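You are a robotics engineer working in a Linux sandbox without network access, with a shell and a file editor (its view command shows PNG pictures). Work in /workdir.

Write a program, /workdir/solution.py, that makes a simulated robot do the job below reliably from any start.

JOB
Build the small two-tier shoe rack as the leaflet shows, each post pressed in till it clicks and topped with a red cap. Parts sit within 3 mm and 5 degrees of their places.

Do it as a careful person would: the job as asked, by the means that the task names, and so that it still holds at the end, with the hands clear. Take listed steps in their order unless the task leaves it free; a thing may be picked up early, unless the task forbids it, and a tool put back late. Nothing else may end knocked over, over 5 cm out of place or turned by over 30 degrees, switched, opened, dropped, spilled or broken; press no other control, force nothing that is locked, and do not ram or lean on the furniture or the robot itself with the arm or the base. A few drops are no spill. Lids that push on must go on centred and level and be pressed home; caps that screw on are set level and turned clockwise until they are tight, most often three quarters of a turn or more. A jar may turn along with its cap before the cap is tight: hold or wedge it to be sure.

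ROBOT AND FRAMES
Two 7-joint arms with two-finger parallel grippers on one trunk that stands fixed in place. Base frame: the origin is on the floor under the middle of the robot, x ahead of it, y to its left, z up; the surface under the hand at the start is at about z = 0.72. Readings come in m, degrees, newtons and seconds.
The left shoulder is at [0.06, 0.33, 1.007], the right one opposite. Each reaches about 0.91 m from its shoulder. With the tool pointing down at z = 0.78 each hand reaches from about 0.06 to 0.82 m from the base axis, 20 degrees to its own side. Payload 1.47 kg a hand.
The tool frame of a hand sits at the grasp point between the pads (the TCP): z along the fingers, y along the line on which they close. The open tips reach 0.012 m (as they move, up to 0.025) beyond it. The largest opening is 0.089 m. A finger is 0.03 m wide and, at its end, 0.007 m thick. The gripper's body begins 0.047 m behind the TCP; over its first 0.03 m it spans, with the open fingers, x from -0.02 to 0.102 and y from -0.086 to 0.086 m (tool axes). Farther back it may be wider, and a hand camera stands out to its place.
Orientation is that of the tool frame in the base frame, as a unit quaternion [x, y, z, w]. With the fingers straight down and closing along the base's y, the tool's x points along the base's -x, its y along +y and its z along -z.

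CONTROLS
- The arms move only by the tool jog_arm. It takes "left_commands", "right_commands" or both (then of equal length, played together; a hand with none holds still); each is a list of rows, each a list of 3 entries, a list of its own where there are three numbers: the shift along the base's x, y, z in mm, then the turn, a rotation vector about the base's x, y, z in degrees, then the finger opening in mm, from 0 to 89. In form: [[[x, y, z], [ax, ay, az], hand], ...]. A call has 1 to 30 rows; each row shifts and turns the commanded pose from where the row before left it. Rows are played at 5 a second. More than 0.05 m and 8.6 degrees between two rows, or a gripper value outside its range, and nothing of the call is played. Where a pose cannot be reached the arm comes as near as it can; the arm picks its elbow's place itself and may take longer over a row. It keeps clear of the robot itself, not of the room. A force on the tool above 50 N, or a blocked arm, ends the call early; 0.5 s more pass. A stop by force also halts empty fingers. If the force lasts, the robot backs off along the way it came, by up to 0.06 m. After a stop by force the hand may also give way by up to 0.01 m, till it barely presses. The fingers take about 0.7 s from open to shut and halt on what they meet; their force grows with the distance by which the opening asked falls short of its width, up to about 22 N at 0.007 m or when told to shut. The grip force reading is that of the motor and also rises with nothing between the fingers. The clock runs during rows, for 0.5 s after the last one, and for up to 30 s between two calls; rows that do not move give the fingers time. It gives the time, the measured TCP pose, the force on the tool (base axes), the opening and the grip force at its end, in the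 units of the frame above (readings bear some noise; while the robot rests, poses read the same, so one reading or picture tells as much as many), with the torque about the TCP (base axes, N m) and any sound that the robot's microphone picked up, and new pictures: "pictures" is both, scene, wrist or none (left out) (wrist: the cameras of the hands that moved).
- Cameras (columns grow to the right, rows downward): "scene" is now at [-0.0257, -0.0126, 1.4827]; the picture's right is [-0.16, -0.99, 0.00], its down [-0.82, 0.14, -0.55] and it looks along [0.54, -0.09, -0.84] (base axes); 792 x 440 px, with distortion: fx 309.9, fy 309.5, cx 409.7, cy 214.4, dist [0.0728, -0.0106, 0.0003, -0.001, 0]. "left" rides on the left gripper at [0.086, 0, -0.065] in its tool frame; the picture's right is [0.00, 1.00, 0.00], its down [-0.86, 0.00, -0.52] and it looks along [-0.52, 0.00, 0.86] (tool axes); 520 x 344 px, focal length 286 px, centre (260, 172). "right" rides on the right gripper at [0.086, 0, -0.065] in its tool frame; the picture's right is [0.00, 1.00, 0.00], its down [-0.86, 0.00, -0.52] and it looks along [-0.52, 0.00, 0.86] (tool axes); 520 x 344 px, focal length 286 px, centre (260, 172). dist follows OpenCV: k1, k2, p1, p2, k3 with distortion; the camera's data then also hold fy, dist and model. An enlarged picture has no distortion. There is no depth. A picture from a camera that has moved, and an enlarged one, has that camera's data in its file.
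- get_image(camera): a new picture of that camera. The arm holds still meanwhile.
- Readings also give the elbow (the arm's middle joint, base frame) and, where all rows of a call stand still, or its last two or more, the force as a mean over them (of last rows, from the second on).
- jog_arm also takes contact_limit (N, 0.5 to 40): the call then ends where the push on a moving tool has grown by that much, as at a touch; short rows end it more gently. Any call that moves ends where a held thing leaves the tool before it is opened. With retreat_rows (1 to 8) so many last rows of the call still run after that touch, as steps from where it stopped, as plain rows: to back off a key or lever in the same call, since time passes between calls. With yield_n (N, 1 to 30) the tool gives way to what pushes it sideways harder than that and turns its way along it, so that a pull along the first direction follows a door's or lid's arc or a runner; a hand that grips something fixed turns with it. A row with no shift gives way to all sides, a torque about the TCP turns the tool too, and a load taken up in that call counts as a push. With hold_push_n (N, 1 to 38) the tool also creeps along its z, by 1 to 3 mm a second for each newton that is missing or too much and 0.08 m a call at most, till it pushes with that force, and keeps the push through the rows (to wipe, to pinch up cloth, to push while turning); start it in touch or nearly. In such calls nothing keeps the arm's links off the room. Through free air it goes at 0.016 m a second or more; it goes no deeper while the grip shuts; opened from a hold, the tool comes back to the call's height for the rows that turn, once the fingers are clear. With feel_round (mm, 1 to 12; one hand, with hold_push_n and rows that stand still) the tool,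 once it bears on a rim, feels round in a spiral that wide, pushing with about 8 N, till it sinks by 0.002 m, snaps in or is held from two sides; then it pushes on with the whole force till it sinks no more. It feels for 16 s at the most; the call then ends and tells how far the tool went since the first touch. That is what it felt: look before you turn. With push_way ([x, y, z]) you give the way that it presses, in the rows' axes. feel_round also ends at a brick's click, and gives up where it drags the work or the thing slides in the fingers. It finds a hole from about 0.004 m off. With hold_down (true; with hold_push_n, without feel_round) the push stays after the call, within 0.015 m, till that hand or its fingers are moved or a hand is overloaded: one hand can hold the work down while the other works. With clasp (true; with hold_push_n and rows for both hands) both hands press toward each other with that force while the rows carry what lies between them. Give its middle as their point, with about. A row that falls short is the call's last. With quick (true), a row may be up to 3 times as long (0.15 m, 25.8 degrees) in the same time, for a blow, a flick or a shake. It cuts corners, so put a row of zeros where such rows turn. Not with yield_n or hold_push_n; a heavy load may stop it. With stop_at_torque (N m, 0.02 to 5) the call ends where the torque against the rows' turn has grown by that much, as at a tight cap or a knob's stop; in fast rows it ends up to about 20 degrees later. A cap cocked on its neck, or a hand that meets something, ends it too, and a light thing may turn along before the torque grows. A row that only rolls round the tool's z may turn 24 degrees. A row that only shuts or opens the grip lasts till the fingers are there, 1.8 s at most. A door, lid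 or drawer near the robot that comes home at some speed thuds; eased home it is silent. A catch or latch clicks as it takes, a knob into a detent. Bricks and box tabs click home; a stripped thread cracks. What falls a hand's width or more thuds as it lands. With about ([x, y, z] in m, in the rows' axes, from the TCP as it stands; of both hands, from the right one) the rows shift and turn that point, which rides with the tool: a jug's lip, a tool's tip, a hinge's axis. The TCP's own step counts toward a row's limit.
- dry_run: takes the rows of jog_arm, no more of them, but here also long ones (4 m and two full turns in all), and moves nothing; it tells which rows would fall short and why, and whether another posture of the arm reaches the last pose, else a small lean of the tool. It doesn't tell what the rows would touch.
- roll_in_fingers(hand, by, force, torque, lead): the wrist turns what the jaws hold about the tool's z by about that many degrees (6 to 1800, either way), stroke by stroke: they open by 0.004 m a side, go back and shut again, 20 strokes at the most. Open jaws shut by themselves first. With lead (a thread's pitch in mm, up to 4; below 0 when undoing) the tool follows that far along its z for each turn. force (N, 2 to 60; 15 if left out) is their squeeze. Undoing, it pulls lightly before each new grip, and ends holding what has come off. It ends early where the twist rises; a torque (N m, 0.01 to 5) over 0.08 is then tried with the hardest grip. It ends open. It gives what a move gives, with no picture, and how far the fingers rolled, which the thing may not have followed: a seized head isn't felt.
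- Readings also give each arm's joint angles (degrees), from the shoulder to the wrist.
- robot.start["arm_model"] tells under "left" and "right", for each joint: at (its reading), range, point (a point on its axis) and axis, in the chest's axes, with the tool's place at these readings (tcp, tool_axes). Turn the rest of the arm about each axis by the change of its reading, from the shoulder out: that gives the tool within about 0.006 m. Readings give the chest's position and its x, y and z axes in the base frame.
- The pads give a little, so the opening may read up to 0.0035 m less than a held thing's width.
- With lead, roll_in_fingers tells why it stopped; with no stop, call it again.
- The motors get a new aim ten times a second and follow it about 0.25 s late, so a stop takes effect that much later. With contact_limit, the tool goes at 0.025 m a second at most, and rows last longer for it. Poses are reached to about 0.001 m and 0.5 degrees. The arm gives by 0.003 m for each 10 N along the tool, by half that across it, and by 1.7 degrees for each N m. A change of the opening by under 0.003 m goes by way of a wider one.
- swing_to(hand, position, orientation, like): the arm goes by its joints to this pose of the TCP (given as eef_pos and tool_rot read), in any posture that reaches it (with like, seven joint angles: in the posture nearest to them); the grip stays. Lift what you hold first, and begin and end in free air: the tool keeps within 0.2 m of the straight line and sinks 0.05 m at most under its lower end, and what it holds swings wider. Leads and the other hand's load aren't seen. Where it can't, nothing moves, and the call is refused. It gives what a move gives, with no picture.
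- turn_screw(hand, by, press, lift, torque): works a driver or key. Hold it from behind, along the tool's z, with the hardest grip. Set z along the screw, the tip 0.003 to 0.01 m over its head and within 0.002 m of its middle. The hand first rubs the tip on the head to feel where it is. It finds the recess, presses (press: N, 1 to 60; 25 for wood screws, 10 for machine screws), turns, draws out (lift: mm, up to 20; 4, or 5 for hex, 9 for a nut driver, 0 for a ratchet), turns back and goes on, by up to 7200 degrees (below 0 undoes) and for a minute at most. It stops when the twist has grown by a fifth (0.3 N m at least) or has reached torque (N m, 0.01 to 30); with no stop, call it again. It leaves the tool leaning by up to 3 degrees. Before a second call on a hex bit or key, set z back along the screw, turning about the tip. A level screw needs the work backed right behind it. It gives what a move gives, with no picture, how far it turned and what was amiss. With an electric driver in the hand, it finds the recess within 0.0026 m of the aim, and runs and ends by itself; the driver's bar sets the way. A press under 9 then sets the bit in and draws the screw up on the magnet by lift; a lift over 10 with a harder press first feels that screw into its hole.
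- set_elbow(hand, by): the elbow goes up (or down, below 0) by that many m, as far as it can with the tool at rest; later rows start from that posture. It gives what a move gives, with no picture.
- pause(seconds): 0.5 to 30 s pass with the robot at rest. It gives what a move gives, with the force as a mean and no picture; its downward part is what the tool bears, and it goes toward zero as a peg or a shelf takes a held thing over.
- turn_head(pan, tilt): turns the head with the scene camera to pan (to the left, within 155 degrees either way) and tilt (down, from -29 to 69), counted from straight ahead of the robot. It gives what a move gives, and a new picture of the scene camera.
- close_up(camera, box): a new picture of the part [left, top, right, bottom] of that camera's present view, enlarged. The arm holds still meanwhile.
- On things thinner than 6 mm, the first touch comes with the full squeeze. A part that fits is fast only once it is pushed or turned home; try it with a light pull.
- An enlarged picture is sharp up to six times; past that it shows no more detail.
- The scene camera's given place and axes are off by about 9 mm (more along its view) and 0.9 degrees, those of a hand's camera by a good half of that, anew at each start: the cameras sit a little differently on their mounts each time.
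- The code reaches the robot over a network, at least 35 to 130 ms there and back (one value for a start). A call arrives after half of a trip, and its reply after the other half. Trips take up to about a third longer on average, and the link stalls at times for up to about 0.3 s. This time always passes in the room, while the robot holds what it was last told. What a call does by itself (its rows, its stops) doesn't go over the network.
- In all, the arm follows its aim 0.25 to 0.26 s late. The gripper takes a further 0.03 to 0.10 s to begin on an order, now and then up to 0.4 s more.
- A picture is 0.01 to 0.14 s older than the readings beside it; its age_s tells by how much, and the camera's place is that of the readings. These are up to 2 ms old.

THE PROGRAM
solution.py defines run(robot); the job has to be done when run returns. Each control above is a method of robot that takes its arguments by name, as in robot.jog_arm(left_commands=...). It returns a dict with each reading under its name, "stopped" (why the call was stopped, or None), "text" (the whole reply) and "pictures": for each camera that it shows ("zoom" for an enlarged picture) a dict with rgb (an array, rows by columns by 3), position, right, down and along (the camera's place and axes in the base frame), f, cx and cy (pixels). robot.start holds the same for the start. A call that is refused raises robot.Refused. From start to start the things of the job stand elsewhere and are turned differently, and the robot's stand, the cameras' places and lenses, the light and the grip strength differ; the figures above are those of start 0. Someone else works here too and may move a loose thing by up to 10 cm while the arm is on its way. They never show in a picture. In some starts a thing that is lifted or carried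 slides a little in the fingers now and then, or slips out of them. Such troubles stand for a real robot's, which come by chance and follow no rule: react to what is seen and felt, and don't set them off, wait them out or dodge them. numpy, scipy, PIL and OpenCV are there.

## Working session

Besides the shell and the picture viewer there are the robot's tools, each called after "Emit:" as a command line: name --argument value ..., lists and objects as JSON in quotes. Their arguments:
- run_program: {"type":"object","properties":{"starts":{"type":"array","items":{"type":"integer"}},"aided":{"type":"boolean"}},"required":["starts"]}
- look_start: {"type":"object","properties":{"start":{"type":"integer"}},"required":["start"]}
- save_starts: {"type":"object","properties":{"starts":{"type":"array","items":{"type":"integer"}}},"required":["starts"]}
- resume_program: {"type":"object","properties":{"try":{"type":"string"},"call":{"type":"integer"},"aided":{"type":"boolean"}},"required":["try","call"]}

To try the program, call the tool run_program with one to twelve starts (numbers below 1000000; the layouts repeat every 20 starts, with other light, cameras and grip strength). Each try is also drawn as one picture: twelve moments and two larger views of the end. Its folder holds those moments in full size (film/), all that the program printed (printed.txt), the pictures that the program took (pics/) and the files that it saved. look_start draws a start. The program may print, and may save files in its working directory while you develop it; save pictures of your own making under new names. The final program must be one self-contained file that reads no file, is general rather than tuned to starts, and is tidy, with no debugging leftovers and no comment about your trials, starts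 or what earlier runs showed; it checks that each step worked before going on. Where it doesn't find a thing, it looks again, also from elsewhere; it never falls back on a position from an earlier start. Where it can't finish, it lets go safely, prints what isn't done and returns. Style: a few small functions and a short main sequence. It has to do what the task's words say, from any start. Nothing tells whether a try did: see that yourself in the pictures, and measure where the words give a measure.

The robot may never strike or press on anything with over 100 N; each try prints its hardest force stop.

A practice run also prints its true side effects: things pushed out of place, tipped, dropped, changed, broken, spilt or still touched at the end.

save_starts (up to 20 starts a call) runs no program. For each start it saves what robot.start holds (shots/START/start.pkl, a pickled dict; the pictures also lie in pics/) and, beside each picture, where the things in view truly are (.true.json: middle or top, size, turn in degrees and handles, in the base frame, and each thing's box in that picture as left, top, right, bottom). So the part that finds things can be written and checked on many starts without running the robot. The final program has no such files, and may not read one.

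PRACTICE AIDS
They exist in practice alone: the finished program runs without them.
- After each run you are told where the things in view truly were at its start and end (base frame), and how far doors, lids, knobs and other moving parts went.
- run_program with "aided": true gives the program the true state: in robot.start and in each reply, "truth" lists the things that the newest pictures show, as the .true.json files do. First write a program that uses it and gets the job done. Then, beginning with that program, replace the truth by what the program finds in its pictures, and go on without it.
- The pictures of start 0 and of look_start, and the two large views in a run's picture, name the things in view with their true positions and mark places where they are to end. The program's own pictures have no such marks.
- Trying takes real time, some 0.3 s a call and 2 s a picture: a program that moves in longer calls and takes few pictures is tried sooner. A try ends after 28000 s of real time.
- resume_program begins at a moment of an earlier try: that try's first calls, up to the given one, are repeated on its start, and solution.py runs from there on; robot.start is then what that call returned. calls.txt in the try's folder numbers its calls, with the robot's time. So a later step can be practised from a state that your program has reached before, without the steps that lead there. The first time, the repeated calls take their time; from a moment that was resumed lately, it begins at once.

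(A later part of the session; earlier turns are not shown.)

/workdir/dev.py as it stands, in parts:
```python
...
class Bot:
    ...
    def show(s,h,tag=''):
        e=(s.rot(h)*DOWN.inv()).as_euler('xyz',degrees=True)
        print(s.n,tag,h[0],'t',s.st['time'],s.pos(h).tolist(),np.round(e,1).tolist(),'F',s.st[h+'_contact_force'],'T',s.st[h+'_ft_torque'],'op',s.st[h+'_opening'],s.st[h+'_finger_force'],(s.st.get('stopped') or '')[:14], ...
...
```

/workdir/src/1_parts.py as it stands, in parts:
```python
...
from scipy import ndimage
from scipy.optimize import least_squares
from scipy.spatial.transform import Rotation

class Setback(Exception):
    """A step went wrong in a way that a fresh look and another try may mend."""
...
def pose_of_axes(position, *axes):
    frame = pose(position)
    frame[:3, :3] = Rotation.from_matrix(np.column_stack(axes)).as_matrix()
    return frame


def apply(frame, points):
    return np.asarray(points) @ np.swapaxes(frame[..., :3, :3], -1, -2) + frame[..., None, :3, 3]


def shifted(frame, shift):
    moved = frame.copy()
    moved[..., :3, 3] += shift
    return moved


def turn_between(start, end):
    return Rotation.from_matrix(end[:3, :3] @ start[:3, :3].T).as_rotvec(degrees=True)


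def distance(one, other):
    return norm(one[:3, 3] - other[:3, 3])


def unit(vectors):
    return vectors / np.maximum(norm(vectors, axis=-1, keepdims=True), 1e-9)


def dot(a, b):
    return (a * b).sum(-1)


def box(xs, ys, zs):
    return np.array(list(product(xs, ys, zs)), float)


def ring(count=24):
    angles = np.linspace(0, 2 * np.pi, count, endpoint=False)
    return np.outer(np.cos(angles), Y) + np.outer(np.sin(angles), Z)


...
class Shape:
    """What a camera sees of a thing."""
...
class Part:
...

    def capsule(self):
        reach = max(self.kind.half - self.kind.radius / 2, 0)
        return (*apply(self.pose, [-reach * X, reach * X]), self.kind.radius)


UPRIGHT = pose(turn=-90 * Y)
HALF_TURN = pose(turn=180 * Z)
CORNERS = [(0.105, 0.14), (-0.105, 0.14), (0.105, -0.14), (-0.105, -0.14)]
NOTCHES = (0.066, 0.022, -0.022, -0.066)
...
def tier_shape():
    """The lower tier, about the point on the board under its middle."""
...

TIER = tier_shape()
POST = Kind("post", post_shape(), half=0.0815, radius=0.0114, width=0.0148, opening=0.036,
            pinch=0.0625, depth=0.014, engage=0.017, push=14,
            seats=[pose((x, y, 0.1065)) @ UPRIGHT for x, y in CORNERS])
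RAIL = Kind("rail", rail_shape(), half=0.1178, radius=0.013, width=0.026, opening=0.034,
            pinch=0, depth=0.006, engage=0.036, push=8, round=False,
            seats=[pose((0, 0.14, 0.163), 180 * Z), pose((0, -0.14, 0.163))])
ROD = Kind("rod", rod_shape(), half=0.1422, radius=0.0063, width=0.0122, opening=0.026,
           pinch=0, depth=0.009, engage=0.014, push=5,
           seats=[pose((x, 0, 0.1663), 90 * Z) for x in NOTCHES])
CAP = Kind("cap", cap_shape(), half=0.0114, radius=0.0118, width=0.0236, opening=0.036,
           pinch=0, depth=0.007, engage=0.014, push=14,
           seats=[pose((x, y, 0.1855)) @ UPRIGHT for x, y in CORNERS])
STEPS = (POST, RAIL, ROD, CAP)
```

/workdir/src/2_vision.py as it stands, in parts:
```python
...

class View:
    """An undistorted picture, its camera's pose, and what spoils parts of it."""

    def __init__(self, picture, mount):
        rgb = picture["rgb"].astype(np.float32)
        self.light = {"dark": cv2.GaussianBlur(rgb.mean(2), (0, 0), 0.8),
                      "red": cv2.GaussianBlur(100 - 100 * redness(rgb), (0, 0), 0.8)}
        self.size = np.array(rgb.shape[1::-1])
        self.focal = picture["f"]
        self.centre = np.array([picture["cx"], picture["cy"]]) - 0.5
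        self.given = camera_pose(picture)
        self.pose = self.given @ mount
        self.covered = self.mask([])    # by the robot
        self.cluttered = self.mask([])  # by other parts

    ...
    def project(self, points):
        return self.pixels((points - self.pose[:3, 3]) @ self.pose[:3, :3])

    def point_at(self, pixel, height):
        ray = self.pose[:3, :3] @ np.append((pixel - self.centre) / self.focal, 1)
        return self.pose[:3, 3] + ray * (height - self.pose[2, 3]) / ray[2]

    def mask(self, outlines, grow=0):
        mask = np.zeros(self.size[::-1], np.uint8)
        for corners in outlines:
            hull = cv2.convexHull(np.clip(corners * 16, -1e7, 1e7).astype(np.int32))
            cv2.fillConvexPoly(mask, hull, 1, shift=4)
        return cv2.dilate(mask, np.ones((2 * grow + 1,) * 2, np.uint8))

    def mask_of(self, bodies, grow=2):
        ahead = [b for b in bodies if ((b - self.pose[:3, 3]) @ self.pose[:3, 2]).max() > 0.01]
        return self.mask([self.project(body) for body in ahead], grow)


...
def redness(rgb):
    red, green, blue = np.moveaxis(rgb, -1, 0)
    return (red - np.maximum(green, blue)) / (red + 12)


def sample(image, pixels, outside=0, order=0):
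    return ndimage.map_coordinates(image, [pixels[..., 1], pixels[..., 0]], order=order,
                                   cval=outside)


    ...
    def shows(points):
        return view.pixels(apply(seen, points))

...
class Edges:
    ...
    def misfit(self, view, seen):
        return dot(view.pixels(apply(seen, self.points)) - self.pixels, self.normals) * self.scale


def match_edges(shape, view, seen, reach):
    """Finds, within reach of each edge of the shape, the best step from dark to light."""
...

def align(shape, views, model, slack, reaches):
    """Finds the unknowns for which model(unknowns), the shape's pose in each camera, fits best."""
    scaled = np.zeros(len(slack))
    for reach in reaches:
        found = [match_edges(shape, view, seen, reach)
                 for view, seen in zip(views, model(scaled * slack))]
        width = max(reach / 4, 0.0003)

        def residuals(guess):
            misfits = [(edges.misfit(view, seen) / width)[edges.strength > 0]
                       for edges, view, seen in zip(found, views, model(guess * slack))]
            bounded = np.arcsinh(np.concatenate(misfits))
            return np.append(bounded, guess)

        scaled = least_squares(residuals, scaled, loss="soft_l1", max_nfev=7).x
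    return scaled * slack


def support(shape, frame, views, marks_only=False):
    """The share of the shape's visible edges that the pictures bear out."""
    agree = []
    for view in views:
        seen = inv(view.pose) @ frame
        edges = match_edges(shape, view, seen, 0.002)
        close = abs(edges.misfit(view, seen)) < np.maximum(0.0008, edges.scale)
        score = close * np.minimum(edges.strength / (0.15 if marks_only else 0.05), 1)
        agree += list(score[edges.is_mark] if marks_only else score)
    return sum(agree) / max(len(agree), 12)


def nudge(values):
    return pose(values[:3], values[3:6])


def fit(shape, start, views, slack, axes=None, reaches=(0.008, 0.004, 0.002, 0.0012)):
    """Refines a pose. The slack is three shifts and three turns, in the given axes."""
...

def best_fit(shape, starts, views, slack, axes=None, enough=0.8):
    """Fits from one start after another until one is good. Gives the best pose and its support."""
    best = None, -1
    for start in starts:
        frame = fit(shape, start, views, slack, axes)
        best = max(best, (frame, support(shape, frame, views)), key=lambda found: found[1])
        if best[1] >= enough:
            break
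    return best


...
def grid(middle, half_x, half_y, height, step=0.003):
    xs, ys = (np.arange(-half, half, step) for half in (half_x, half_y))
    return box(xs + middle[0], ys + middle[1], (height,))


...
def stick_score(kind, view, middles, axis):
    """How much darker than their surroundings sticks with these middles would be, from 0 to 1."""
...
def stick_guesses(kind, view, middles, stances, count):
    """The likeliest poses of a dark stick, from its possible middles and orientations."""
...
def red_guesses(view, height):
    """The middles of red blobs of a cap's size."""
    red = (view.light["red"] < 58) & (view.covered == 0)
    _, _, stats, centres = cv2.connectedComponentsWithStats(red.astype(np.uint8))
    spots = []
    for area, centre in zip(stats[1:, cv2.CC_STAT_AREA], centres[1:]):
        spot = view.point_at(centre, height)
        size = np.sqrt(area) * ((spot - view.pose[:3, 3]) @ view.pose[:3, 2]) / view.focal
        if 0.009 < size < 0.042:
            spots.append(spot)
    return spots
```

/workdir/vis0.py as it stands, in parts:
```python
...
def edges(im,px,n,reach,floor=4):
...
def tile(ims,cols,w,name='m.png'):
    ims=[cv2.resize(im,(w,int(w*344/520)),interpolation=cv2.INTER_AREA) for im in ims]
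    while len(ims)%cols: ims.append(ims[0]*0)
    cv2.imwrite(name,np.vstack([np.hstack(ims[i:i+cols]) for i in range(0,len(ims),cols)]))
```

```bash
cd /workdir/src; python3 - <<'E'
s=open('2_vision.py').read()
a=s.index('def align('); b=s.index('def support(')
s=s[:a]+'''def align(shape, views, model, slack, reaches):
    """Finds the unknowns for which model(unknowns), the shape's pose in each camera, fits best."""
    values, ones = np.zeros(len(slack)), np.eye(len(slack))
    for reach in reaches:
        found = [match_edges(shape, view, seen, reach)
                 for view, seen in zip(views, model(values * slack))]
        worth = np.concatenate([(e.strength > 0) * min(1, 40 / max(len(e.scale), 1)) for e in found])

        def misfits(guess):
            return np.concatenate([edges.misfit(view, seen) for edges, view, seen
                                   in zip(found, views, model(guess * slack))]) / EDGE_NOISE

        for _ in range(3):
            now = misfits(values)
            slopes = np.array([(misfits(values + 1e-3 * one) - now) / 1e-3 for one in ones])
            weighted = slopes * worth / (1 + (now * EDGE_NOISE * 4 / reach) ** 2)
            values = values - np.linalg.solve(weighted @ slopes.T + ones, weighted @ now + values)
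    return values * slack


'''+s[b:]
s=s.replace('''

class View:''','''
EDGE_NOISE = 0.0004


class View:''',1)
s=s.replace('''                      "red": cv2.GaussianBlur(100 - 100 * redness(rgb), (0, 0), 0.8)}''','''                      "red": cv2.GaussianBlur(100 - 100 * redness(rgb), (0, 0), 0.8),
                      "pale": cv2.GaussianBlur(255 - rgb[..., 2], (0, 0), 0.8)}''')
s=s.replace('''def best_fit(shape, starts, views, slack, axes=None, enough=0.8):''','''def best_fit(shape, starts, views, slack, enough=0.8, **options):''').replace("frame = fit(shape, start, views, slack, axes)","frame = fit(shape, start, views, slack, **options)")
s=s.replace('''    for area, centre in zip(stats[1:, cv2.CC_STAT_AREA], centres[1:]):''','''    for (_, _, width, tall, area), centre in zip(stats[1:], centres[1:]):''').replace("if 0.009 < size < 0.042:","if 0.009 < size < 0.042 and area > 0.3 * max(width, tall) ** 2:")
open('2_vision.py','w').write(s)
s=open('1_parts.py').read()
s=s.replace("from scipy.optimize import least_squares\n","")
s=s.replace('''TIER = tier_shape()
''','''TIER = tier_shape()
LEAFLET = Shape([box((0, 0.002), (-0.21, 0.21), (0, 0.297))], colour="pale")
''')
s=s.replace('''    def capsule(self):
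        reach = max(self.kind.half - self.kind.radius / 2, 0)
        return (*apply(self.pose, [-reach * X, reach * X]), self.kind.radius)
''','''    def balls(self):
        reach = self.kind.half - self.kind.radius / 2
        return chain(*apply(self.pose, [-reach * X, reach * X]), self.kind.radius)
''')
s=s.replace('''def ring(count''','''def chain(start, end, radius, step=0.012):
    """A row of balls, each as (x, y, z, radius)."""
    centres = np.linspace(start, end, int(norm(np.subtract(end, start)) / step) + 2)
    return np.column_stack([centres, np.full(len(centres), radius)])


def ring(count''')
open('1_parts.py','w').write(s)
E
cat > 3_arms.py <<'E'


# ---------------------------------------------------------------- the arms

SIDES = {"left": 1, "right": -1}
DOWN = pose(turn=180 * Y)
HAND_CAMERA = pose_of_axes((0.086, 0, -0.065), Y, (-0.856, 0, -0.517), (-0.517, 0, 0.856))
UPPER_ARM, FOREARM, WRIST_OFFSET, TOOL_LENGTH = 0.2977, 0.3511, 0.076, 0.247
WIDE_OPEN = 0.089


def tool_turn(yaw, tilt=0):
    """Fingers down, turned about the vertical, then tilted towards the camera's side."""
    return pose(turn=yaw * Z) @ DOWN @ pose(turn=tilt * Y)


def finger_boxes(opening):
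    """The fingers as boxes in the tool's frame, each as its x, y and z ranges."""
    gap, tip = opening / 2, 0.025 - 0.013 * (opening / WIDE_OPEN) ** 3
    steps = [(0.015, 0.008, tip - 0.02, tip), (0.015, 0.02, -0.03, tip - 0.02),
             (0.02, 0.042, -0.06, tip - 0.04)]
    return [((-half, half), sorted((s * gap, s * (gap + thick))), (top, end))
            for half, thick, top, end in steps for s in (-1, 1)]


def hand_boxes(opening):
    return finger_boxes(opening) + [((-0.025, 0.025), (-0.066, 0.066), (-0.1, -0.045)),
                                    ((-0.043, 0.043), (-0.058, 0.058), (-0.3, -0.1)),
                                    ((-0.062, -0.03), (-0.02, 0.02), (-0.15, -0.08)),
                                    ((0.03, 0.107), (-0.025, 0.025), (-0.125, -0.044))]


def box_gaps(frames, boxes, balls):
    """For each frame, the least gap between its boxes and the balls."""
    boxes = np.array(boxes, np.float32)
    local = abs(apply(inv(frames), balls[:, :3]).astype(np.float32)[:, :, None] - boxes.mean(2))
    beyond = local - np.ptp(boxes, axis=2) / 2
    gaps = norm(np.maximum(beyond, 0), axis=-1) + np.minimum(beyond.max(-1), 0)
    return (gaps.min(2) - balls[:, 3]).min(1)


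class Rig:
    """The robot, its latest readings, and how its cameras truly sit on their mounts."""

    def __init__(self, robot):
        self.robot = robot
        self.readings = dict(robot.start)
        self.pictures = dict(robot.start["pictures"])
        self.mounts = {camera: pose() for camera in ("scene", *SIDES)}
        self.hands = [Hand(self, side) for side in SIDES]
        self.sounds = []

    def call(self, control, **arguments):
        reply = getattr(self.robot, control)(**arguments)
        self.readings.update(reply)
        self.pictures.update(reply.get("pictures") or {})
        self.sounds.append(str(reply.get("heard", "")))
        return reply

    def view(self, camera, points):
        """A new picture, enlarged as far as it can be with these points in it."""
        whole = dict(self.pictures[camera])
        if camera in SIDES:
            frame = self.hand(camera).pose @ HAND_CAMERA
            whole.update(zip(("right", "down", "along", "position"), frame[:3].T))
        wide = View(whole, self.mounts[camera])
        pixels = np.clip(wide.project(np.asarray(points)), 0, wide.size)
        half = np.clip(np.max((np.ptp(pixels, axis=0) + 16) / wide.size), 1 / 6, 1) * wide.size / 2
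        middle = np.clip((pixels.min(0) + pixels.max(0)) / 2, half, wide.size - half)
        corners = np.round([*(middle - half), *(middle + half)], 1).tolist()
        view = View(self.call("close_up", camera=camera, box=corners)["pictures"]["zoom"],
                    self.mounts[camera])
        view.camera = camera
        hands = [self.hand(camera)] if camera in SIDES else self.hands
        view.covered = view.mask_of([b for hand in hands for b in hand.bodies(camera in SIDES)], 3)
        return view

    def hand(self, side):
        return next(hand for hand in self.hands if hand.side == side)


class Hand:
    """One arm: its geometry and its plain moves."""

    def __init__(self, rig, side):
        self.rig, self.side, self.sign = rig, side, SIDES[side]
        chest = pose_of_axes(rig.readings["chest position"], *rig.readings["chest axes"])
        self.shoulder = apply(chest, [rig.readings["arm_model"][side]["point"][0]])[0]
        self.rest = shifted(tool_turn(180 + 60 * self.sign), (0.25, 0.62 * self.sign, 1.05))
        self.asked = WIDE_OPEN

    def reading(self, name):
        return np.array(self.rig.readings[f"{self.side}_{name}"])

    @property
    def pose(self):
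        turn = Rotation.from_quat(self.reading("tool_rot")).as_rotvec(degrees=True)
        return pose(self.reading("eef_pos"), turn)

    def bodies(self, fingers_only):
        opening = float(self.reading("opening"))
        boxes = finger_boxes(opening) if fingers_only else hand_boxes(opening)
        bodies = [apply(self.pose, box(*ranges)) for ranges in boxes]
        if not fingers_only:
            cube, wrist = box(*[(-0.055, 0.055)] * 3), self.posture(self.pose)[0]
            bodies.append(np.vstack([cube + wrist, cube + self.reading("elbow")]))
        return bodies

    def posture(self, tools):
        """For tool poses: the wrist's place, the reach to spare, and the last joint's twist."""
        along = tools[..., :3, 2]
        flange = tools[..., :3, 3] - TOOL_LENGTH * along
        level = unit((flange - self.shoulder) * (1, 1, 0))
        outward = unit(level - dot(level, along)[..., None] * along)
        wrist = flange - WRIST_OFFSET * outward
        spare = UPPER_ARM + FOREARM - norm(wrist - self.shoulder, axis=-1)
        twist = np.arctan2(dot(outward, tools[..., :3, 1]), dot(outward, tools[..., :3, 0]))
        return wrist, spare, np.degrees(twist)

    def route(self, targets, step=0.04):
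        """The poses from here through the targets, turning the way that the wrist allows."""
        poses, twist = [self.pose], self.sign * self.reading("joint angles")[6]
        for end in targets:
            start, turn = poses[-1], turn_between(poses[-1], end)

            def leg(count, spin):
                shares = np.linspace(0, 1, count + 1)[:, None]
                turns = (Rotation.from_rotvec(shares * spin * Z, degrees=True)
                         * Rotation.from_rotvec(shares * turn, degrees=True))
                frames = np.tile(start, (count + 1, 1, 1))
                frames[:, :3, :3] = turns.as_matrix() @ start[:3, :3]
                return shifted(frames, shares * (end[:3, 3] - start[:3, 3]))

            twists = np.unwrap(self.posture(leg(24, 0))[2], period=360)
            twist += twists[-1] - twists[0]
            spin = -360 * np.sign(twist) if abs(twist) > 192 else 0
            twist += spin
            fine = leg(24, spin)
            angle = sum(norm(turn_between(a, b)) for a, b in zip(fine, fine[1:]))
            poses += list(leg(int(max(distance(start, end) / step, angle / 7.5)) + 1, spin)[1:])
        return np.array(poses)

    def play(self, rows, **limits):
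        """Plays rows of (shift, turn). Tells whether they all ran."""
        rows = [[(1000 * np.array(shift)).tolist(), np.array(turn, float).tolist(), 1000 * self.asked]
                for shift, turn in rows]
        return not any(self.rig.call("jog_arm", **{f"{self.side}_commands": rows[k:k + 30]},
                                     **limits)["stopped"] for k in range(0, len(rows), 30))

    def move(self, *targets, step=0.04, **limits):
        poses = self.route(targets, step)
        return self.play([(b[:3, 3] - a[:3, 3], turn_between(a, b))
                          for a, b in zip(poses, poses[1:])], **limits)

    def settle(self, target):
        """Goes to a pose near by and takes out what error is left."""
        self.move(target, step=0.02)
        for _ in range(3):
            now = self.pose
            shift, turn = target[:3, 3] - now[:3, 3], turn_between(now, target)
            if norm(shift) < 0.0006 and norm(turn) < 0.2:
                return
            self.move(shifted(pose(turn=0.7 * turn) @ shifted(now, -now[:3, 3]),
                              now[:3, 3] + 0.7 * shift))
        if distance(self.pose, target) > 0.004:
            raise Setback("the hand did not get where it should")

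    def lower(self, drop, force, step):
        """Goes straight down until it feels this force. Tells whether it got all the way."""
        count = int(drop / step) + 1
        return self.play([(-drop / count * Z, 0 * Z)] * count, contact_limit=force)

    def press(self, force):
        self.play([(0 * Z, 0 * Z)] * 6, hold_push_n=force, push_way=[0, 0, -1])

    def fingers(self, opening):
        self.asked = opening
        self.play([(0 * Z, 0 * Z)] * 2)

    def holds(self, kind):
        return kind.width - 0.0035 < self.reading("opening") < 2 * kind.radius + 0.0035

    def unfold(self):
        """From any posture to the resting pose, with the elbow up and the wrist untwisted."""
        here = self.pose
        self.move(shifted(here, (min(0.4 - here[0, 3], 0), 0, max(1.07 - here[2, 3], 0))))
        self.rig.call("swing_to", hand=self.side, position=self.rest[:3, 3].tolist(),
                      orientation=Rotation.from_matrix(self.rest[:3, :3]).as_quat().tolist(),
                      like=[-57, -26, 0, 128, 0, 78, 3])
E
cat > 4_bench.py <<'E'


# ---------------------------------------------------------------- what is where

BOARD_HEIGHT = 0.731
FLAT_SLACK = (0.01, 0.01, 0.0002, 0.05, 0.05, 3)
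LOOSE_SLACK = (0.01, 0.01, 0.002, 2, 2, 4)
LYING = [pose(turn=yaw * Z) for yaw in range(0, 180, 2)]


class Bench:
    """The rack as far as it is built, the loose parts and the leaflet."""

    def __init__(self, rig):
        self.rig = rig
        self.rack = None     # the lower tier's pose
        self.origin = None   # its pose when first seen
        self.leaflet = None
        self.built = []      # (kind, index of its seat)
        self.loose = []

    @property
    def board(self):
        return self.rack[2, 3]

    def open_seats(self, kind):
        return [k for k in range(len(kind.seats)) if (kind, k) not in self.built]

    def built_parts(self):
        return [Part(kind, self.rack @ kind.seats[k]) for kind, k in self.built]

    def rack_shape(self):
        shape = Shape(list(TIER.pieces), list(TIER.blanks))
        for kind, k in self.built:
            bodies = shape.pieces if kind in (POST, RAIL) else shape.blanks
            bodies += Part(kind, kind.seats[k]).bodies()
        return shape

    def rack_bodies(self):
        shape = self.rack_shape()
        return [apply(self.rack, body) for body in shape.pieces + shape.blanks]

    def leaflet_bodies(self):
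        return [] if self.leaflet is None else [apply(self.leaflet, LEAFLET.pieces[0])]

    def note_clutter(self, view, but=None, rack=True):
        """Marks where other known things show in the view."""
        bodies = [body for part in self.loose if part is not but for body in part.bodies()]
        view.cluttered = view.mask_of(bodies + (self.rack_bodies() if rack else []), 1)
        return view

    def balls(self, but=None):
        """Everything that a hand must keep clear of."""
        tier = [chain((-0.108, y, 0.012), (0.108, y, 0.012), 0.013) for y in (-0.14, 0.14)]
        tier += [chain((x, -0.13, 0.013), (x, 0.13, 0.013), 0.006, 0.02) for x in NOTCHES]
        tier += [[(x, y, 0.03, 0.013)] for x, y in CORNERS]
        groups = [(self.rack, np.vstack(tier))]
        if self.leaflet is not None:
            groups += [(self.leaflet, chain((0.005, -0.205, z), (0.005, 0.205, z), 0.016, 0.03))
                       for z in np.linspace(0.01, 0.29, 10)]
        balls = [np.column_stack([apply(frame, b[:, :3]), b[:, 3]]) for frame, b in groups]
        return np.vstack(balls + [part.balls() for part in self.built_parts() + self.loose
                                  if part is not but])

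    def area(self):
        """The corners of the space in which parts may lie."""
        return apply(self.origin, box((-0.3, 0.36), (-0.62, 0.55), (0, 0.19)))

    def find_rack(self, view, middles):
        """Finds the lower tier in a view by its two dark bars."""
        height = middles[0, 2] - 0.012
        guesses = []
        for bar, side in product(stick_guesses(RAIL, view, middles, LYING, 24), (-1, 1)):
            bar = bar if bar[0, 0] > 0 else bar @ HALF_TURN
            partner = apply(bar, [0.28 * side * Y])
            guesses.append((stick_score(RAIL, view, partner, bar[:3, 0])[0],
                            shifted(bar @ pose(0.14 * side * Y), (height - bar[2, 3]) * Z)))
        guesses = [frame for _, frame in sorted(guesses, key=lambda guess: -guess[0])[:8]]
        frame, share = best_fit(self.rack_shape(), guesses, [view], (0.01, 0.01, 0.01, 1, 1, 3))
        if share > 0.55:
            self.rack = pose((*frame[:2, 3], height), np.degrees(np.arctan2(*frame[1::-1, 0])) * Z)
        return share > 0.55

    def follow_rack(self, view):
        """Updates the rack's pose from the scene camera's view, in case it was moved."""
        frame, share = best_fit(self.rack_shape(), [self.rack], [view], FLAT_SLACK)
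        if share > 0.55:
            self.rack = frame
            return
        view.cluttered = view.mask([])
        if not self.find_rack(view, grid(self.rack[:2, 3], 0.2, 0.32, self.board + 0.012)):
            raise Setback("the rack is not to be seen")
        self.rack = fit(self.rack_shape(), self.rack, [view], FLAT_SLACK)

    def calibrate(self, views, mount_slack, rack_slack, reaches):
        """Fits the rack's pose and the mounts of the cameras named in mount_slack together."""
        cameras = list(mount_slack)

        def mount(values, camera):
            change = values[6 + 6 * cameras.index(camera):] if camera in cameras else np.zeros(6)
            return self.rig.mounts[camera] @ nudge(change)

        def model(values):
            rack = self.rack @ nudge(values)
            return [inv(view.given @ mount(values, view.camera)) @ rack for view in views]

        slack = np.concatenate([rack_slack] + [np.repeat(mount_slack[c], 3) for c in cameras])
        values = align(self.rack_shape(), views, model, slack, reaches)
        self.rack = self.rack @ nudge(values)
        self.rig.mounts = {camera: mount(values, camera) for camera in self.rig.mounts}
        for view in views:
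            view.pose = view.given @ self.rig.mounts[view.camera]
        return min(support(self.rack_shape(), self.rack, [view]) for view in views)

    def find_leaflet(self, view):
        """Finds the leaflet that leans behind the rack."""
        starts = [self.rack @ pose((x, y, -0.011), 27 * Y)
                  for x in (0.17, 0.21, 0.25) for y in (-0.05, 0, -0.1, 0.05)]
        frame, share = best_fit(LEAFLET, starts, [view], (0.03, 0.03, 0.001, 0.1, 2, 6), 0.6,
                                reaches=(0.03, 0.015, 0.008, 0.004, 0.002))
        self.leaflet = frame if share > 0.3 else starts[0]

    def survey(self, view, kinds=STEPS):
        """Finds the loose parts that the view shows. Keeps the ones known that it cannot show."""
        view.covered |= view.mask_of(self.leaflet_bodies(), 1)
        hidden = view.covered | view.mask_of(self.rack_bodies(), 0)
        self.loose = [part for part in self.loose if part.kind not in kinds
                      or sample(hidden, view.project(part.pose[None, :3, 3]), 1)[0]]
        searches = [(POST, [UPRIGHT], 0.0825), (RAIL, LYING, 0.011), (ROD, LYING, 0.016),
                    (CAP, [UPRIGHT], 0.0114), (POST, LYING, 0.0114)]
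        for kind, stances, height in searches:
            while kind in kinds and self.missing(kind) > 0:
                self.note_clutter(view)
                if not self.find_parts(kind, view, stances, self.board + height):
                    break

    def missing(self, kind):
        return len(self.open_seats(kind)) - len(self.loose_parts(kind))

    def loose_parts(self, kind):
        return [part for part in self.loose if part.kind is kind]

    def find_parts(self, kind, view, stances, height):
        """Adds the parts of a kind that fit the view well. Tells whether there were any."""
        corners = self.area()
        if kind is CAP:
            view.covered |= view.mask_of([body for part in self.built_parts() if part.kind is CAP
                                          for body in part.bodies()], 4)
            guesses = [shifted(UPRIGHT, spot) for spot in red_guesses(view, height)
                       if (spot[:2] > corners.min(0)[:2]).all() and (spot < corners.max(0))[:2].all()]
        else:
            middles = grid(corners.mean(0), *np.ptp(corners, axis=0)[:2] / 2, height)
            guesses = stick_guesses(kind, view, middles, stances, 12)
        fits = [refit(Part(kind, guess), [view]) for guess in guesses]
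        count = len(self.loose)
        for part, share in sorted(fits, key=lambda found: -found[1]):
            if (share > 0.6 and self.missing(kind) > 0 and not self.collides(part)
                    and support(kind.shape, part.pose, [self.note_clutter(view)]) > 0.6):
                self.loose.append(part)
        return len(self.loose) > count

    def collides(self, part):
        """Whether the part would lie within another one."""
        mine, others = part.balls(), self.balls(but=part)
        gaps = norm(mine[:, None, :3] - others[:, :3], axis=-1) - mine[:, None, 3] - others[:, 3]
        return gaps.min() < -0.008


def refit(part, views):
    """The loose part as these views show it, with its support."""
    kind, stands = part.kind, part.pose[2, 0] > 0.9
    slack = (0.01, 0.01, 0.001, 0.3, 0.3, 0.1) if stands else LOOSE_SLACK
    frames = [fit(kind.shape, start, views, slack)
              for start in [part.pose] + [part.pose @ HALF_TURN] * (kind is RAIL)]
    frame = max(frames, key=lambda frame: support(kind.shape, frame, views, marks_only=kind is RAIL))
    return Part(kind, frame), support(kind.shape, frame, views)
E
cat > 5_plan.py <<'E'


# ---------------------------------------------------------------- choosing grasps and ways

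TRAVEL_HEIGHT = 0.215  # of the lowest point of a hand, over the board
SPINS = [pose(turn=angle * X) for angle in range(0, 360, 15)]


def grasps(part, board):
    """Tool poses from which the part can be gripped."""
    kind, axis = part.kind, part.pose[:3, 0]
    pinch, tilts, shifts = apply(part.pose, [kind.pinch * X])[0], (0, 12, 24, -12, -24), (0,)
    if abs(axis[2]) > 0.7:
        yaws = range(0, 360, 15)
    else:
        yaws = np.degrees(np.arctan2(axis[1], axis[0])) + np.array([0, 180])
        if kind in (POST, CAP):
            tilts += (36, 45, 54)
        if kind is RAIL:
            shifts = (0, -0.02, 0.02)
    floor = max(pinch[2] - kind.depth, board + 0.002)
    tools = []
    for yaw, tilt, shift in product(yaws, tilts, shifts):
        tool = tool_turn(yaw, tilt)
        pad = (*(pinch + shift * axis)[:2],
               floor + 0.012 * np.cos(np.radians(tilt)) + 0.015 * abs(np.sin(np.radians(tilt))))
        tools.append((shifted(tool, pad - 0.013 * tool[:3, 2]), 20 * abs(shift)))
    return np.array([tool for tool, _ in tools]), np.array([cost for _, cost in tools])


def equivalents(kind, frames):
    """The poses in which a part of this kind fills these places equally well."""
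    turns = SPINS if kind.round else [pose()]
    if kind is ROD:
        turns = turns + [HALF_TURN @ turn for turn in turns]
    return np.array([frame @ turn for frame in frames for turn in turns])


@dataclass
class Plan:
    cost: float
    hand: Hand
    part: Part
    grasp: np.ndarray


class Planner:
    """Weighs tool poses by reach, tilt, twist and the room around the hand."""

    def __init__(self, bench):
        self.bench = bench

    def high_enough(self, tools):
        """How far tool poses must rise to pass over the rack."""
        corners = np.vstack([box(*ranges) for ranges in hand_boxes(0.04)])
        return self.bench.board + TRAVEL_HEIGHT - apply(tools, corners)[..., 2].min(-1)

    def ways_out(self, tools, kind, slanted):
        """For each pose, the one just clear of the part's seat, and the one at travel height."""
        clear = shifted(tools, (kind.engage + 0.008) * Z)
        away = tools[..., :3, 2] / np.minimum(tools[..., 2:3, 2], -0.3) if slanted else Z
        return clear, shifted(clear, np.maximum(self.high_enough(clear), 0)[..., None] * away)

    def room(self, hand, tools, opening, balls):
        """The least gap around the hand and the forearm in each pose."""
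        boxes = hand_boxes(opening)
        corners = np.vstack([box(*ranges) for ranges in boxes[4:]])
        over_board = apply(tools, corners)[..., 2].min(-1) - self.bench.board - 0.008
        wrist = hand.posture(tools)[0]
        forearm = np.stack([wrist + share * (hand.shoulder + 0.15 * Z - wrist)
                            for share in (0, 0.12, 0.24)], axis=1)
        tall = balls[balls[:, 2] > self.bench.board + 0.02]
        beside = (norm(forearm[:, :, None] - tall[:, :3], axis=-1) - tall[:, 3]).min((1, 2)) - 0.06
        return np.minimum.reduce([box_gaps(tools, boxes, balls), over_board, beside])

    def costs(self, hand, stages, opening, balls):
        """The cost of each option, given as poses at its stages; infinite where it can't be done."""
        _, spare, twist = hand.posture(stages)
        tilt = np.degrees(np.arccos(np.clip(-stages[0, :, 2, 2], -1, 1)))
        spare, cost = spare.min(0), np.full(stages.shape[1], np.inf)
        fine = (spare > 0.006) & (spare < 0.46) & (tilt < 62)
        if fine.any():
            room = np.min([self.room(hand, tools[fine], opening, balls) for tools in stages], axis=0)
            cost[fine] = np.where(room > -0.005, 2 * np.maximum(1 - room / 0.012, 0) ** 2, np.inf)
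        return (cost + tilt / 40 + np.maximum(1 - spare / 0.035, 0) ** 2 - 0.4 * spare + 0.2
                + 0.4 * (twist[0] / 180) ** 4)

    def approaches(self, hand, tools, kind, balls):
        """For each tool pose its cost and the poses on the better way out."""
        options = []
        for slanted in (False, True):
            clear, high = self.ways_out(tools, kind, slanted)
            stages = np.array([tools, clear, (2 * clear + high) / 3, (clear + 2 * high) / 3, high])
            options.append((self.costs(hand, stages, kind.opening, balls) + 0.05 * slanted, high))
            if options[0][0].min() < 0.6 and len(tools) > 1:
                break
        costs, highs = (np.array(values) for values in zip(*options))
        return costs.min(0), clear, highs[costs.argmin(0), np.arange(len(tools))]

    def landing(self, hand, part, grip, goals, near=None):
        """The best tool pose that puts the part at one of the goals: cost, pose, clear, high."""
        tools = goals @ inv(grip)
        tools = tools[tools[:, 2, 2] < -0.45]
        if not len(tools):
            return np.inf, None, None, None
        costs, clear, high = self.approaches(hand, tools, part.kind, self.bench.balls(but=part))
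        if near is not None:
            costs = costs + [norm(turn_between(near, tool)) / 60 for tool in tools]
        best = costs.argmin()
        return costs[best], tools[best], clear[best], high[best]

    def plan(self, parts, goals, hands):
        """The best way to bring one of the parts to one of the goals, or None."""
        options = []
        for hand, part in product(hands, parts):
            tools, extra = grasps(part, self.bench.board)
            costs = extra + self.approaches(hand, tools, part.kind, self.bench.balls(but=part))[0]
            options += [Plan(cost, hand, part, tool) for cost, tool in zip(costs, tools)
                        if np.isfinite(cost)]
        best, weighed = None, {}
        for option in sorted(options, key=lambda option: option.cost):
            if best and option.cost > best.cost:
                break
            grip = inv(option.grasp) @ option.part.pose
            key = (option.hand, *np.round(grip[:3, 0], 1), *np.round(grip[:3, 3], 2))
            if key not in weighed:
                weighed[key] = self.landing(option.hand, option.part, grip, goals)[0]
            option.cost += weighed[key]
            if option.cost < (best.cost if best else np.inf):
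                best = option
        return best

    def viewpoints(self, hand, point, but=None):
        """Tool poses at travel height whose camera looks at the point, with their costs."""
        tools = np.array([shifted(tool_turn(yaw, tilt), point) @ HAND_CAMERA @ pose(-0.34 * Z)
                          for yaw in range(0, 360, 30) for tilt in (0, 15, 30)])
        tools = shifted(tools, point - tools[:, :3, 3] - 0.34 * tools[:, :3, 2]) @ inv(HAND_CAMERA)
        sight = (tools @ HAND_CAMERA)[:, :3, 2]
        tools = shifted(tools, np.maximum(self.high_enough(tools), 0)[:, None] * sight / sight[:, 2:])
        balls = self.bench.balls(but)
        costs = self.costs(hand, tools[None], WIDE_OPEN, balls + (0, 0, 0, 0.01))
        if but is not None:
            line = [((-0.008, 0.008), (-0.008, 0.008), (0, 0.31))]
            costs += 1.5 * (box_gaps(tools @ HAND_CAMERA, line, balls) < 0.004)
        return tools, costs

    def way(self, hand, end, load=None):
        """Targets that bring the hand, and a load given as (part, grip), safely to the end."""
        start, balls = hand.pose, self.bench.balls(but=load and load[0])
        vias = [(*apply(self.bench.rack, [(x, y, 0)])[0, :2], max(start[2, 3], end[2, 3]) + up)
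                for up in (0, 0.07, 0.14) for x in (0, -0.2, 0.06) for y in (0, -0.24, 0.24)]
        ways = sorted(([shifted(tool, via - tool[:3, 3]) for tool in (start, end)] + [end]
                       for via in vias),
                      key=lambda way: distance(start, way[0]) + distance(way[0], end))
        best = -np.inf, None
        for way in [[end]] + ways:
            poses = hand.route(way, 0.02)
            gaps = self.room(hand, poses, float(hand.reading("opening")), balls)
            if load:
                kind = load[0].kind
                body = [((-kind.half, kind.half), *[(-kind.radius, kind.radius)] * 2)]
                gaps = np.minimum(gaps, box_gaps(poses @ load[1], body, balls))
            margins = np.minimum(gaps, hand.posture(poses)[1] + 0.012)
            best = max(best, (margins.min(), way), key=lambda option: option[0])
            if best[0] > min(0.018, margins[0] - 0.003, margins[-1] - 0.003):
                break
        return best[1]
E
cat > 6_job.py <<'E'


# ---------------------------------------------------------------- the job

GRIP_SLACK = (0.008, 0.0004, 0.008, 0.4, 8, 0.3)  # a held part slides and swings between the pads
ATTEMPTS = 12                                     # setbacks allowed in one step


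class Builder:
    def __init__(self, robot):
        self.rig = Rig(robot)
        self.bench = Bench(self.rig)
        self.planner = Planner(self.bench)
        self.load = None  # (part, its pose in the tool's frame) while one is held

    def travel(self, hand, end):
        """Brings one hand to a pose at travel height, with the other one out of the way."""
        for other in self.rig.hands:
            if other is not hand:
                self.park(other)
        arrived = hand.move(*self.planner.way(hand, end, self.load))
        self.check_load(hand)
        if not arrived:
            raise Setback("the arm was stopped on its way")

    def park(self, hand):
        if distance(hand.pose, hand.rest) > 0.03:
            rise = self.planner.high_enough(hand.pose)
            if rise > 0.005:
                hand.move(shifted(hand.pose, rise * Z), step=0.02)
            hand.move(*self.planner.way(hand, hand.rest))

    def check_load(self, hand):
        if self.load and not hand.holds(self.load[0].kind):
            name, self.load = self.load[0].kind.name, None
            raise Setback(f"a {name} is not in the fingers")

    def rack_view(self, camera, extra=()):
        corners = apply(self.bench.rack, box((-0.13, 0.13), (-0.165, 0.165), (0, 0.2)))
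        return self.bench.note_clutter(self.rig.view(camera, [*corners, *extra]), rack=False)

    def prepare(self):
        """Clears the view, finds the rack and calibrates the three cameras on it."""
        bench, rig = self.bench, self.rig
        for hand in rig.hands:
            hand.unfold()
        for pan, tilt in ((0, 55), (25, 50), (-25, 50), (0, 40), (0, 66)):
            rig.call("turn_head", pan=pan, tilt=tilt)
            middle = View(rig.pictures["scene"], pose())
            middle = middle.point_at(middle.centre, BOARD_HEIGHT)
            view = rig.view("scene", box((-0.3, 0.3), (-0.45, 0.45), (0,)) + middle)
            if bench.find_rack(view, grid(middle, 0.33, 0.45, BOARD_HEIGHT + 0.012)):
                break
        else:
            raise Setback("the lower tier was not found")
        bench.origin = bench.rack
        bench.find_leaflet(rig.view("scene", bench.area()))
        views = [self.rack_view("scene")]
        for hand in rig.hands:
            views += self.views_round_rack(hand)
        slack = {"left": (0.005, 0.5), "right": (0.005, 0.5), "scene": (0.01, 1)}
        if bench.calibrate(views, slack, (0.015, 0.015, 0.003, 0.02, 0.02, 2),
                           (0.02, 0.012, 0.008, 0.004, 0.002, 0.0012, 0.0012)) < 0.6:
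            raise Setback("the cameras do not agree on the rack")
        bench.origin = bench.rack
        self.park(rig.hands[-1])
        bench.find_leaflet(rig.view("scene", bench.area()))

    def views_round_rack(self, hand):
        """Pictures of the rack from a few well spread sides and tilts."""
        tools, costs = self.planner.viewpoints(hand, self.bench.rack[:3, 3] + 0.02 * Z)
        tools, chosen = tools[costs < 2.5], []
        while len(chosen) < 4:
            chosen.append(max(tools, key=lambda tool: min(
                [norm(turn_between(tool, other)) + 3 * abs(tool[2, 2] - other[2, 2]) * 90
                 for other in chosen] or [-abs(hand.posture(tool)[2])])))
        views = []
        for tool in sorted(chosen, key=lambda tool: hand.posture(tool)[2]):
            self.travel(hand, tool)
            views.append(self.rack_view(hand.side))
        return views

    def look_around(self, kind):
        """Surveys the bench with the scene camera and, if it shows no such part, with the hands'."""
        bench = self.bench
        for hand in self.rig.hands:
            self.park(hand)
        view = self.rig.view("scene", bench.area())
        bench.follow_rack(view)
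        bench.survey(view)
        for y, x in product((-0.4, -0.2, 0, 0.2, 0.4), (-0.12, 0.1)):
            if not bench.loose_parts(kind):
                point = apply(bench.origin, [(x, y, 0)])[0]
                hand = self.rig.hand("left" if point[1] > 0 else "right")
                if self.go_and_face(hand, point):
                    bench.survey(self.rig.view(hand.side, bench.area()), [kind])

    def go_and_face(self, hand, point, part=None, near=None):
        """Points the hand's camera at a spot, if the arm can."""
        tools, costs = self.planner.viewpoints(hand, point, part)
        near = hand.pose if near is None else near
        costs += [norm(turn_between(near, tool)) / 120 for tool in tools]
        if np.isfinite(costs.min()):
            self.travel(hand, tools[costs.argmin()])
        return np.isfinite(costs.min())

    def part_view(self, camera, part, margin=0.015):
        corners = np.vstack([part.balls()[:, :3] + shift for shift in box(*[(-1, 1)] * 3)
                             * (part.kind.radius + margin)])
        return self.bench.note_clutter(self.rig.view(camera, corners), but=part)

    def examine(self, plan):
        """Takes a close look at the part before it is gripped."""
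        hand, part = plan.hand, plan.part
        hand.asked = WIDE_OPEN
        if not self.go_and_face(hand, part.pose[:3, 3], part, plan.grasp):
            raise Setback(f"no way to look at a {part.kind.name}")
        seen, share = refit(part, [self.part_view(hand.side, part)])
        if share < 0.55:
            self.bench.loose.remove(part)
            raise Setback(f"a {part.kind.name} is not where it was")
        part.pose = seen.pose

    def pick(self, plan):
        hand, part, grasp = plan.hand, plan.part, plan.grasp
        kind = part.kind
        _, (clear,), (high,) = self.planner.approaches(hand, grasp[None], kind,
                                                       self.bench.balls(but=part))
        hand.asked = kind.opening
        self.travel(hand, high)
        above = shifted(grasp, 0.03 * Z)
        hand.move(clear if clear[2, 3] > above[2, 3] else above, step=0.025)
        hand.settle(above)
        if not hand.lower(0.03, force=4, step=0.003):
            hand.move(shifted(hand.pose, 0.001 * Z))
            if hand.pose[2, 3] - grasp[2, 3] > 0.009:
                hand.move(clear, high, step=0.025)
                raise Setback(f"the fingers met something beside a {kind.name}")
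        hand.fingers(0)
        self.bench.loose.remove(part)
        self.load = part, inv(hand.pose) @ part.pose
        if not hand.holds(kind):
            hand.fingers(kind.opening)
        hand.move(clear, step=0.008)
        hand.move(high, step=0.025)
        self.check_load(hand)

    def measure_load(self, hand):
        """Sees how the part sits in the fingers, and whether the rack has moved."""
        part, grip = self.load
        kind, tool = part.kind, hand.pose
        part.pose = tool @ grip
        scene = self.rack_view("scene", part.balls()[:, :3] + 0.03 * Z)
        scene.cluttered |= scene.mask_of(part.bodies(), 4)
        self.bench.follow_rack(scene)
        views = [self.bench.note_clutter(scene)]
        if kind is not ROD:
            views.append(self.part_view(hand.side, part))
        starts = [tool @ pose(turn=swing * Y) @ grip @ pose(slide * X)
                  for swing, slide in sorted(product((0, -5, 5, -11, 11), (0, -0.01, 0.01, -0.022, 0.022)),
                                             key=lambda s: abs(s[0]) / 6 + abs(s[1]) * 100)]
        part.pose, share = best_fit(kind.shape, starts, views, GRIP_SLACK, 0.7,
                                    axes=tool @ pose(0.013 * Z))
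        self.check_load(hand)
        if share < 0.4:
            raise Setback(f"the {kind.name} in the fingers was not made out")
        self.load = part, inv(tool) @ part.pose

    def landing(self, hand, frames, near=None):
        part, grip = self.load
        cost, *poses = self.planner.landing(hand, part, grip, equivalents(part.kind, frames), near)
        if not np.isfinite(cost):
            raise Setback(f"the {part.kind.name} cannot be brought to its place as it is held")
        return poses

    def set_in(self, hand, seat):
        """Puts the held part into a seat of the rack and presses it home."""
        kind, bench = self.load[0].kind, self.bench
        for _ in range(4):
            tool, clear, high = self.landing(hand, [bench.rack @ kind.seats[seat]])
            aside = (bench.rack[:3, 3] - tool[:3, 3]) * (0, 0.35, 0) * (kind is POST)
            self.travel(hand, shifted(high, aside))
            self.measure_load(hand)
            tool, clear, high = self.landing(hand, [bench.rack @ kind.seats[seat]], hand.pose)
            self.travel(hand, high)
            hand.settle(shifted(tool, (kind.engage + 0.004) * Z))
            self.check_load(hand)
            self.rig.sounds.clear()
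            if hand.lower(0.012, force=3.5, step=0.001):
                hand.lower(kind.engage - 0.007, force=6, step=0.002)
            if hand.pose[2, 3] - tool[2, 3] < 0.006 and self.pressed_home(hand, kind, tool):
                self.release(hand, clear, high)
                return
            hand.move(clear, high, step=0.008)
            self.check_load(hand)
        raise Setback(f"a {kind.name} would not go in")

    def pressed_home(self, hand, kind, tool):
        for force in (kind.push, 1.6 * kind.push):
            hand.press(force)
            clicked = any("snap" in sound or "click" in sound for sound in self.rig.sounds)
            if clicked if kind is POST else hand.pose[2, 3] - tool[2, 3] < 0.0025:
                return True
        return False

    def release(self, hand, clear, high):
        kind, self.load = self.load[0].kind, None
        hand.play([(0.00025 * max(hand.reading("contact_force")[2] - 1, 0) * Z, 0 * Z)])
        hand.fingers(kind.opening)
        hand.move(shifted(hand.pose, (clear[2, 3] - hand.pose[2, 3]) * Z), high, step=0.02)

    def set_down(self, hand, frames):
        """Lays the held part down on the board, in one of these poses."""
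        part, grip = self.load
        tool, clear, high = self.landing(hand, frames)
        self.travel(hand, high)
        hand.move(clear, step=0.02)
        hand.lower(clear[2, 3] - tool[2, 3] + 0.004, force=3, step=0.002)
        self.bench.loose.append(Part(part.kind, hand.pose @ grip))
        self.release(hand, clear, high)

    def free_places(self, part):
        """Poses in which the part could rest on the board beside the rack, the roomiest first."""
        kind, balls = part.kind, self.bench.balls(but=part)
        spots = [(-0.163, y, 90) for y in np.arange(-0.21, 0.22, 0.07)]
        spots += [(x, y, 0) for x in (-0.06, 0) for y in (-0.215, -0.245, -0.275)]
        stances = [pose(), HALF_TURN] + [UPRIGHT] * (kind is CAP)
        height = 0.011 if kind is RAIL else kind.radius
        frames = np.array([self.bench.origin @ pose((x, y, height), yaw * Z) @ stance
                           for x, y, yaw in spots for stance in stances])
        gaps = box_gaps(frames, [((-kind.half, kind.half), *[(-kind.radius, kind.radius)] * 2)], balls)
        return [frames[k] for k in np.argsort(-np.minimum(gaps, 0.04), kind="stable") if gaps[k] > 0.012]

    def choose(self, kind, seat):
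        """A plan that brings a loose part to the seat, or else to a place on the way there."""
        parts, hands = self.bench.loose_parts(kind), self.rig.hands
        goals = equivalents(kind, [self.bench.rack @ kind.seats[seat]])
        best = self.planner.plan(parts, goals, hands), None
        cost = best[0].cost if best[0] else np.inf
        for part in parts if cost > 4 else []:
            others, self.bench.loose = self.bench.loose, [p for p in self.bench.loose if p is not part]
            for place in self.free_places(part):
                onward = self.planner.plan([Part(kind, place)], goals, hands)
                first = onward and self.planner.plan([part], equivalents(kind, [place]), hands)
                if first and first.cost + onward.cost + 1 < cost:
                    best, cost = (first, place), first.cost + onward.cost + 1
            self.bench.loose = others
        if best[0] is None:
            raise Setback(f"no {kind.name} was found that can be taken")
        return best

    def confirm(self, hand, kind, seat):
        """Looks whether the part sits in its place, and measures the rack anew with it."""
        bench = self.bench
        place = bench.rack @ kind.seats[seat]
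        hand.asked = WIDE_OPEN
        self.go_and_face(hand, place[:3, 3] if kind is not POST else place[:3, 3] - 0.04 * Z)
        views = [self.rack_view(hand.side), self.rack_view("scene")]
        bench.built.append((kind, seat))
        bench.calibrate(views, {"scene": (0.002, 0.2)}, FLAT_SLACK, (0.004, 0.002, 0.0012))
        bench.built.pop()
        place = bench.rack @ kind.seats[seat]
        views = [bench.note_clutter(view, rack=kind is not CAP) for view in views]
        frame = fit(kind.shape, place, views, (0.003, 0.003, 0.003, 2, 2, 2))
        lean = np.degrees(np.arccos(min(frame[:3, 0] @ place[:3, 0], 1)))
        if support(kind.shape, frame, views) < 0.4 or distance(frame, place) > 0.003 or lean > 5:
            raise Setback(f"a {kind.name} does not sit in its place")
        bench.built.append((kind, seat))

    def add_part(self, kind, seat):
        """Takes one part a stage further: into its seat or, where need be, to a better place."""
        plan, stop = self.choose(kind, seat)
        self.examine(plan)
        goal = self.bench.rack @ kind.seats[seat] if stop is None else stop
        plan = self.planner.plan([plan.part], equivalents(kind, [goal]), [plan.hand])
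        if plan is None:
            raise Setback(f"a {kind.name} lies otherwise than it seemed")
        try:
            self.pick(plan)
            if stop is None:
                self.set_in(plan.hand, seat)
                self.confirm(plan.hand, kind, seat)
            else:
                self.set_down(plan.hand, [stop])
        finally:
            if self.load:
                self.set_down(plan.hand, self.free_places(self.load[0]))

    def do_step(self, kind):
        setbacks, stale = 0, True
        while self.bench.open_seats(kind):
            try:
                if stale or not self.bench.loose_parts(kind):
                    self.look_around(kind)
                stale = False
                self.add_part(kind, self.bench.open_seats(kind)[0])
            except Setback as setback:
                print(f"Trying again: {setback}.")
                setbacks, stale = setbacks + 1, True
                if setbacks > ATTEMPTS:
                    raise

    def finish(self):
        for hand in self.rig.hands:
            self.park(hand)
        left = [f"{len(self.bench.open_seats(kind))} {kind.name}(s)" for kind in STEPS
                if self.bench.open_seats(kind)]
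        print("Not fitted: " + ", ".join(left) if left else "The shoe rack is built.")


def run(robot):
    builder = Builder(robot)
    try:
        builder.prepare()
        for kind in STEPS:
            builder.do_step(kind)
    except (Setback, robot.Refused) as reason:
        print(f"Stopped: {reason}.")
    builder.finish()
E
cd ..; cat > build.sh <<'E'
#!/bin/bash
# build.sh [dev|final]
cd /workdir; cat src/[1-6]_*.py > rack.py
if [ "$1" = final ]; then cp rack.py solution.py; else cat > solution.py <<'F'
import sys; sys.path.insert(0,'/workdir')
from wrap import run
F
fi
python3 -c "import ast;ast.parse(open('rack.py').read())"
E
chmod +x build.sh
cat > wrap.py <<'E'
"""Development wrapper: logs calls, estimates against the truth, and overlays."""
import pickle,time,traceback,os,numpy as np,cv2,rack
from rack import *
LOG=[]; OUT=None; CALLS=[]; TRUTH={}; N=[0]; T=[0]; DIR='.'
def log(*a):
    OUT.write(f'{N[0]:3d} {T[0]:5.0f} '+' '.join(str(x) for x in a)+'\n'); OUT.flush()
def slim(r):
    r=dict(r); r['pictures']={k:{a:(cv2.imencode('.png',b)[1] if a=='rgb' else b) for a,b in v.items()} for k,v in (r.get('pictures') or {}).items()}; return r
class Proxy:
    def __init__(s,robot): s.r=robot; s.start=robot.start; s.Refused=robot.Refused; CALLS.append(('start',{},slim(robot.start)))
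    def __getattr__(s,name):
        def f(**k):
            r=getattr(s.r,name)(**k); N[0]+=1; T[0]=r.get('time',T[0]); CALLS.append((name,k,slim(r)))
            if r.get('pictures') and 'truth' in r: TRUTH['t']=r['truth']
            odd=[l for l in r['text'].split('\n') if l and not l.startswith(('left_','right_','left joints','right joints','time','chest','head')) and 'has an f' not in l and 'as much as was asked' not in l]
            if odd: log('  !',name,' | '.join(odd)[:200])
            return r
        return f
def mm(v): return np.round(np.array(v)*1000,1).tolist()
def err(name,T):
    L=[t for t in TRUTH.get('t',[]) if name in t['name']]
    if not L: return ''
    t=min(L,key=lambda t:norm(np.array(t['centre'])-T[:3,3])); d=T[:3,3]-t['centre']+((0,0,.021) if name=='tier' else 0*Z)
    return f"err{mm(d)} yaw{t['yaw']} tilt{t['tilt']}"
def desc(T):
    return f'{mm(T[:3,3])} az{np.degrees(np.arctan2(T[1,0],T[0,0])):.1f} el{np.degrees(np.arcsin(np.clip(T[2,0],-1,1))):.1f}'
def tool(T): return f'yaw{(np.degrees(np.arctan2(-T[0,1],T[1,1])))%360:.0f} tilt{np.degrees(np.arcsin(T[2,0])):.0f}'
def draw(items,v,g=.7):
    im=(255*(v.rgb[...,::-1]/255.)**g).astype(np.uint8).copy(); im[v.covered>0]=im[v.covered>0]*.75+(50,0,0)
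    for shape,T in items:
        seen=inv(v.pose)@T; e=match_edges(shape,v,seen,.002); ok=(abs(e.misfit(v,seen))<np.maximum(.0008,e.scale))&(e.strength>0)
        for p,o in zip(v.pixels(apply(seen,e.points)),ok): cv2.circle(im,tuple(np.round(p*16).astype(int)),14,(0,255,0) if o else (255,0,255),-1,cv2.LINE_AA,4)
    return im
def save(tag,items,views):
    for k,v in enumerate(views): cv2.imwrite(f'{DIR}/dbg_{N[0]:03d}_{tag}{k}.jpg',draw(items,v))
def hook(owner,name,after=None,before=None):
    f=getattr(owner,name)
    def g(*a,**k):
        if before: before(*a,**k)
        r=f(*a,**k)
        if after: after(r,*a,**k)
        return r
    setattr(owner,name,g)
LAST={}
def install():
    hook(View,'__init__',lambda r,v,p,m:setattr(v,'rgb',p['rgb']))
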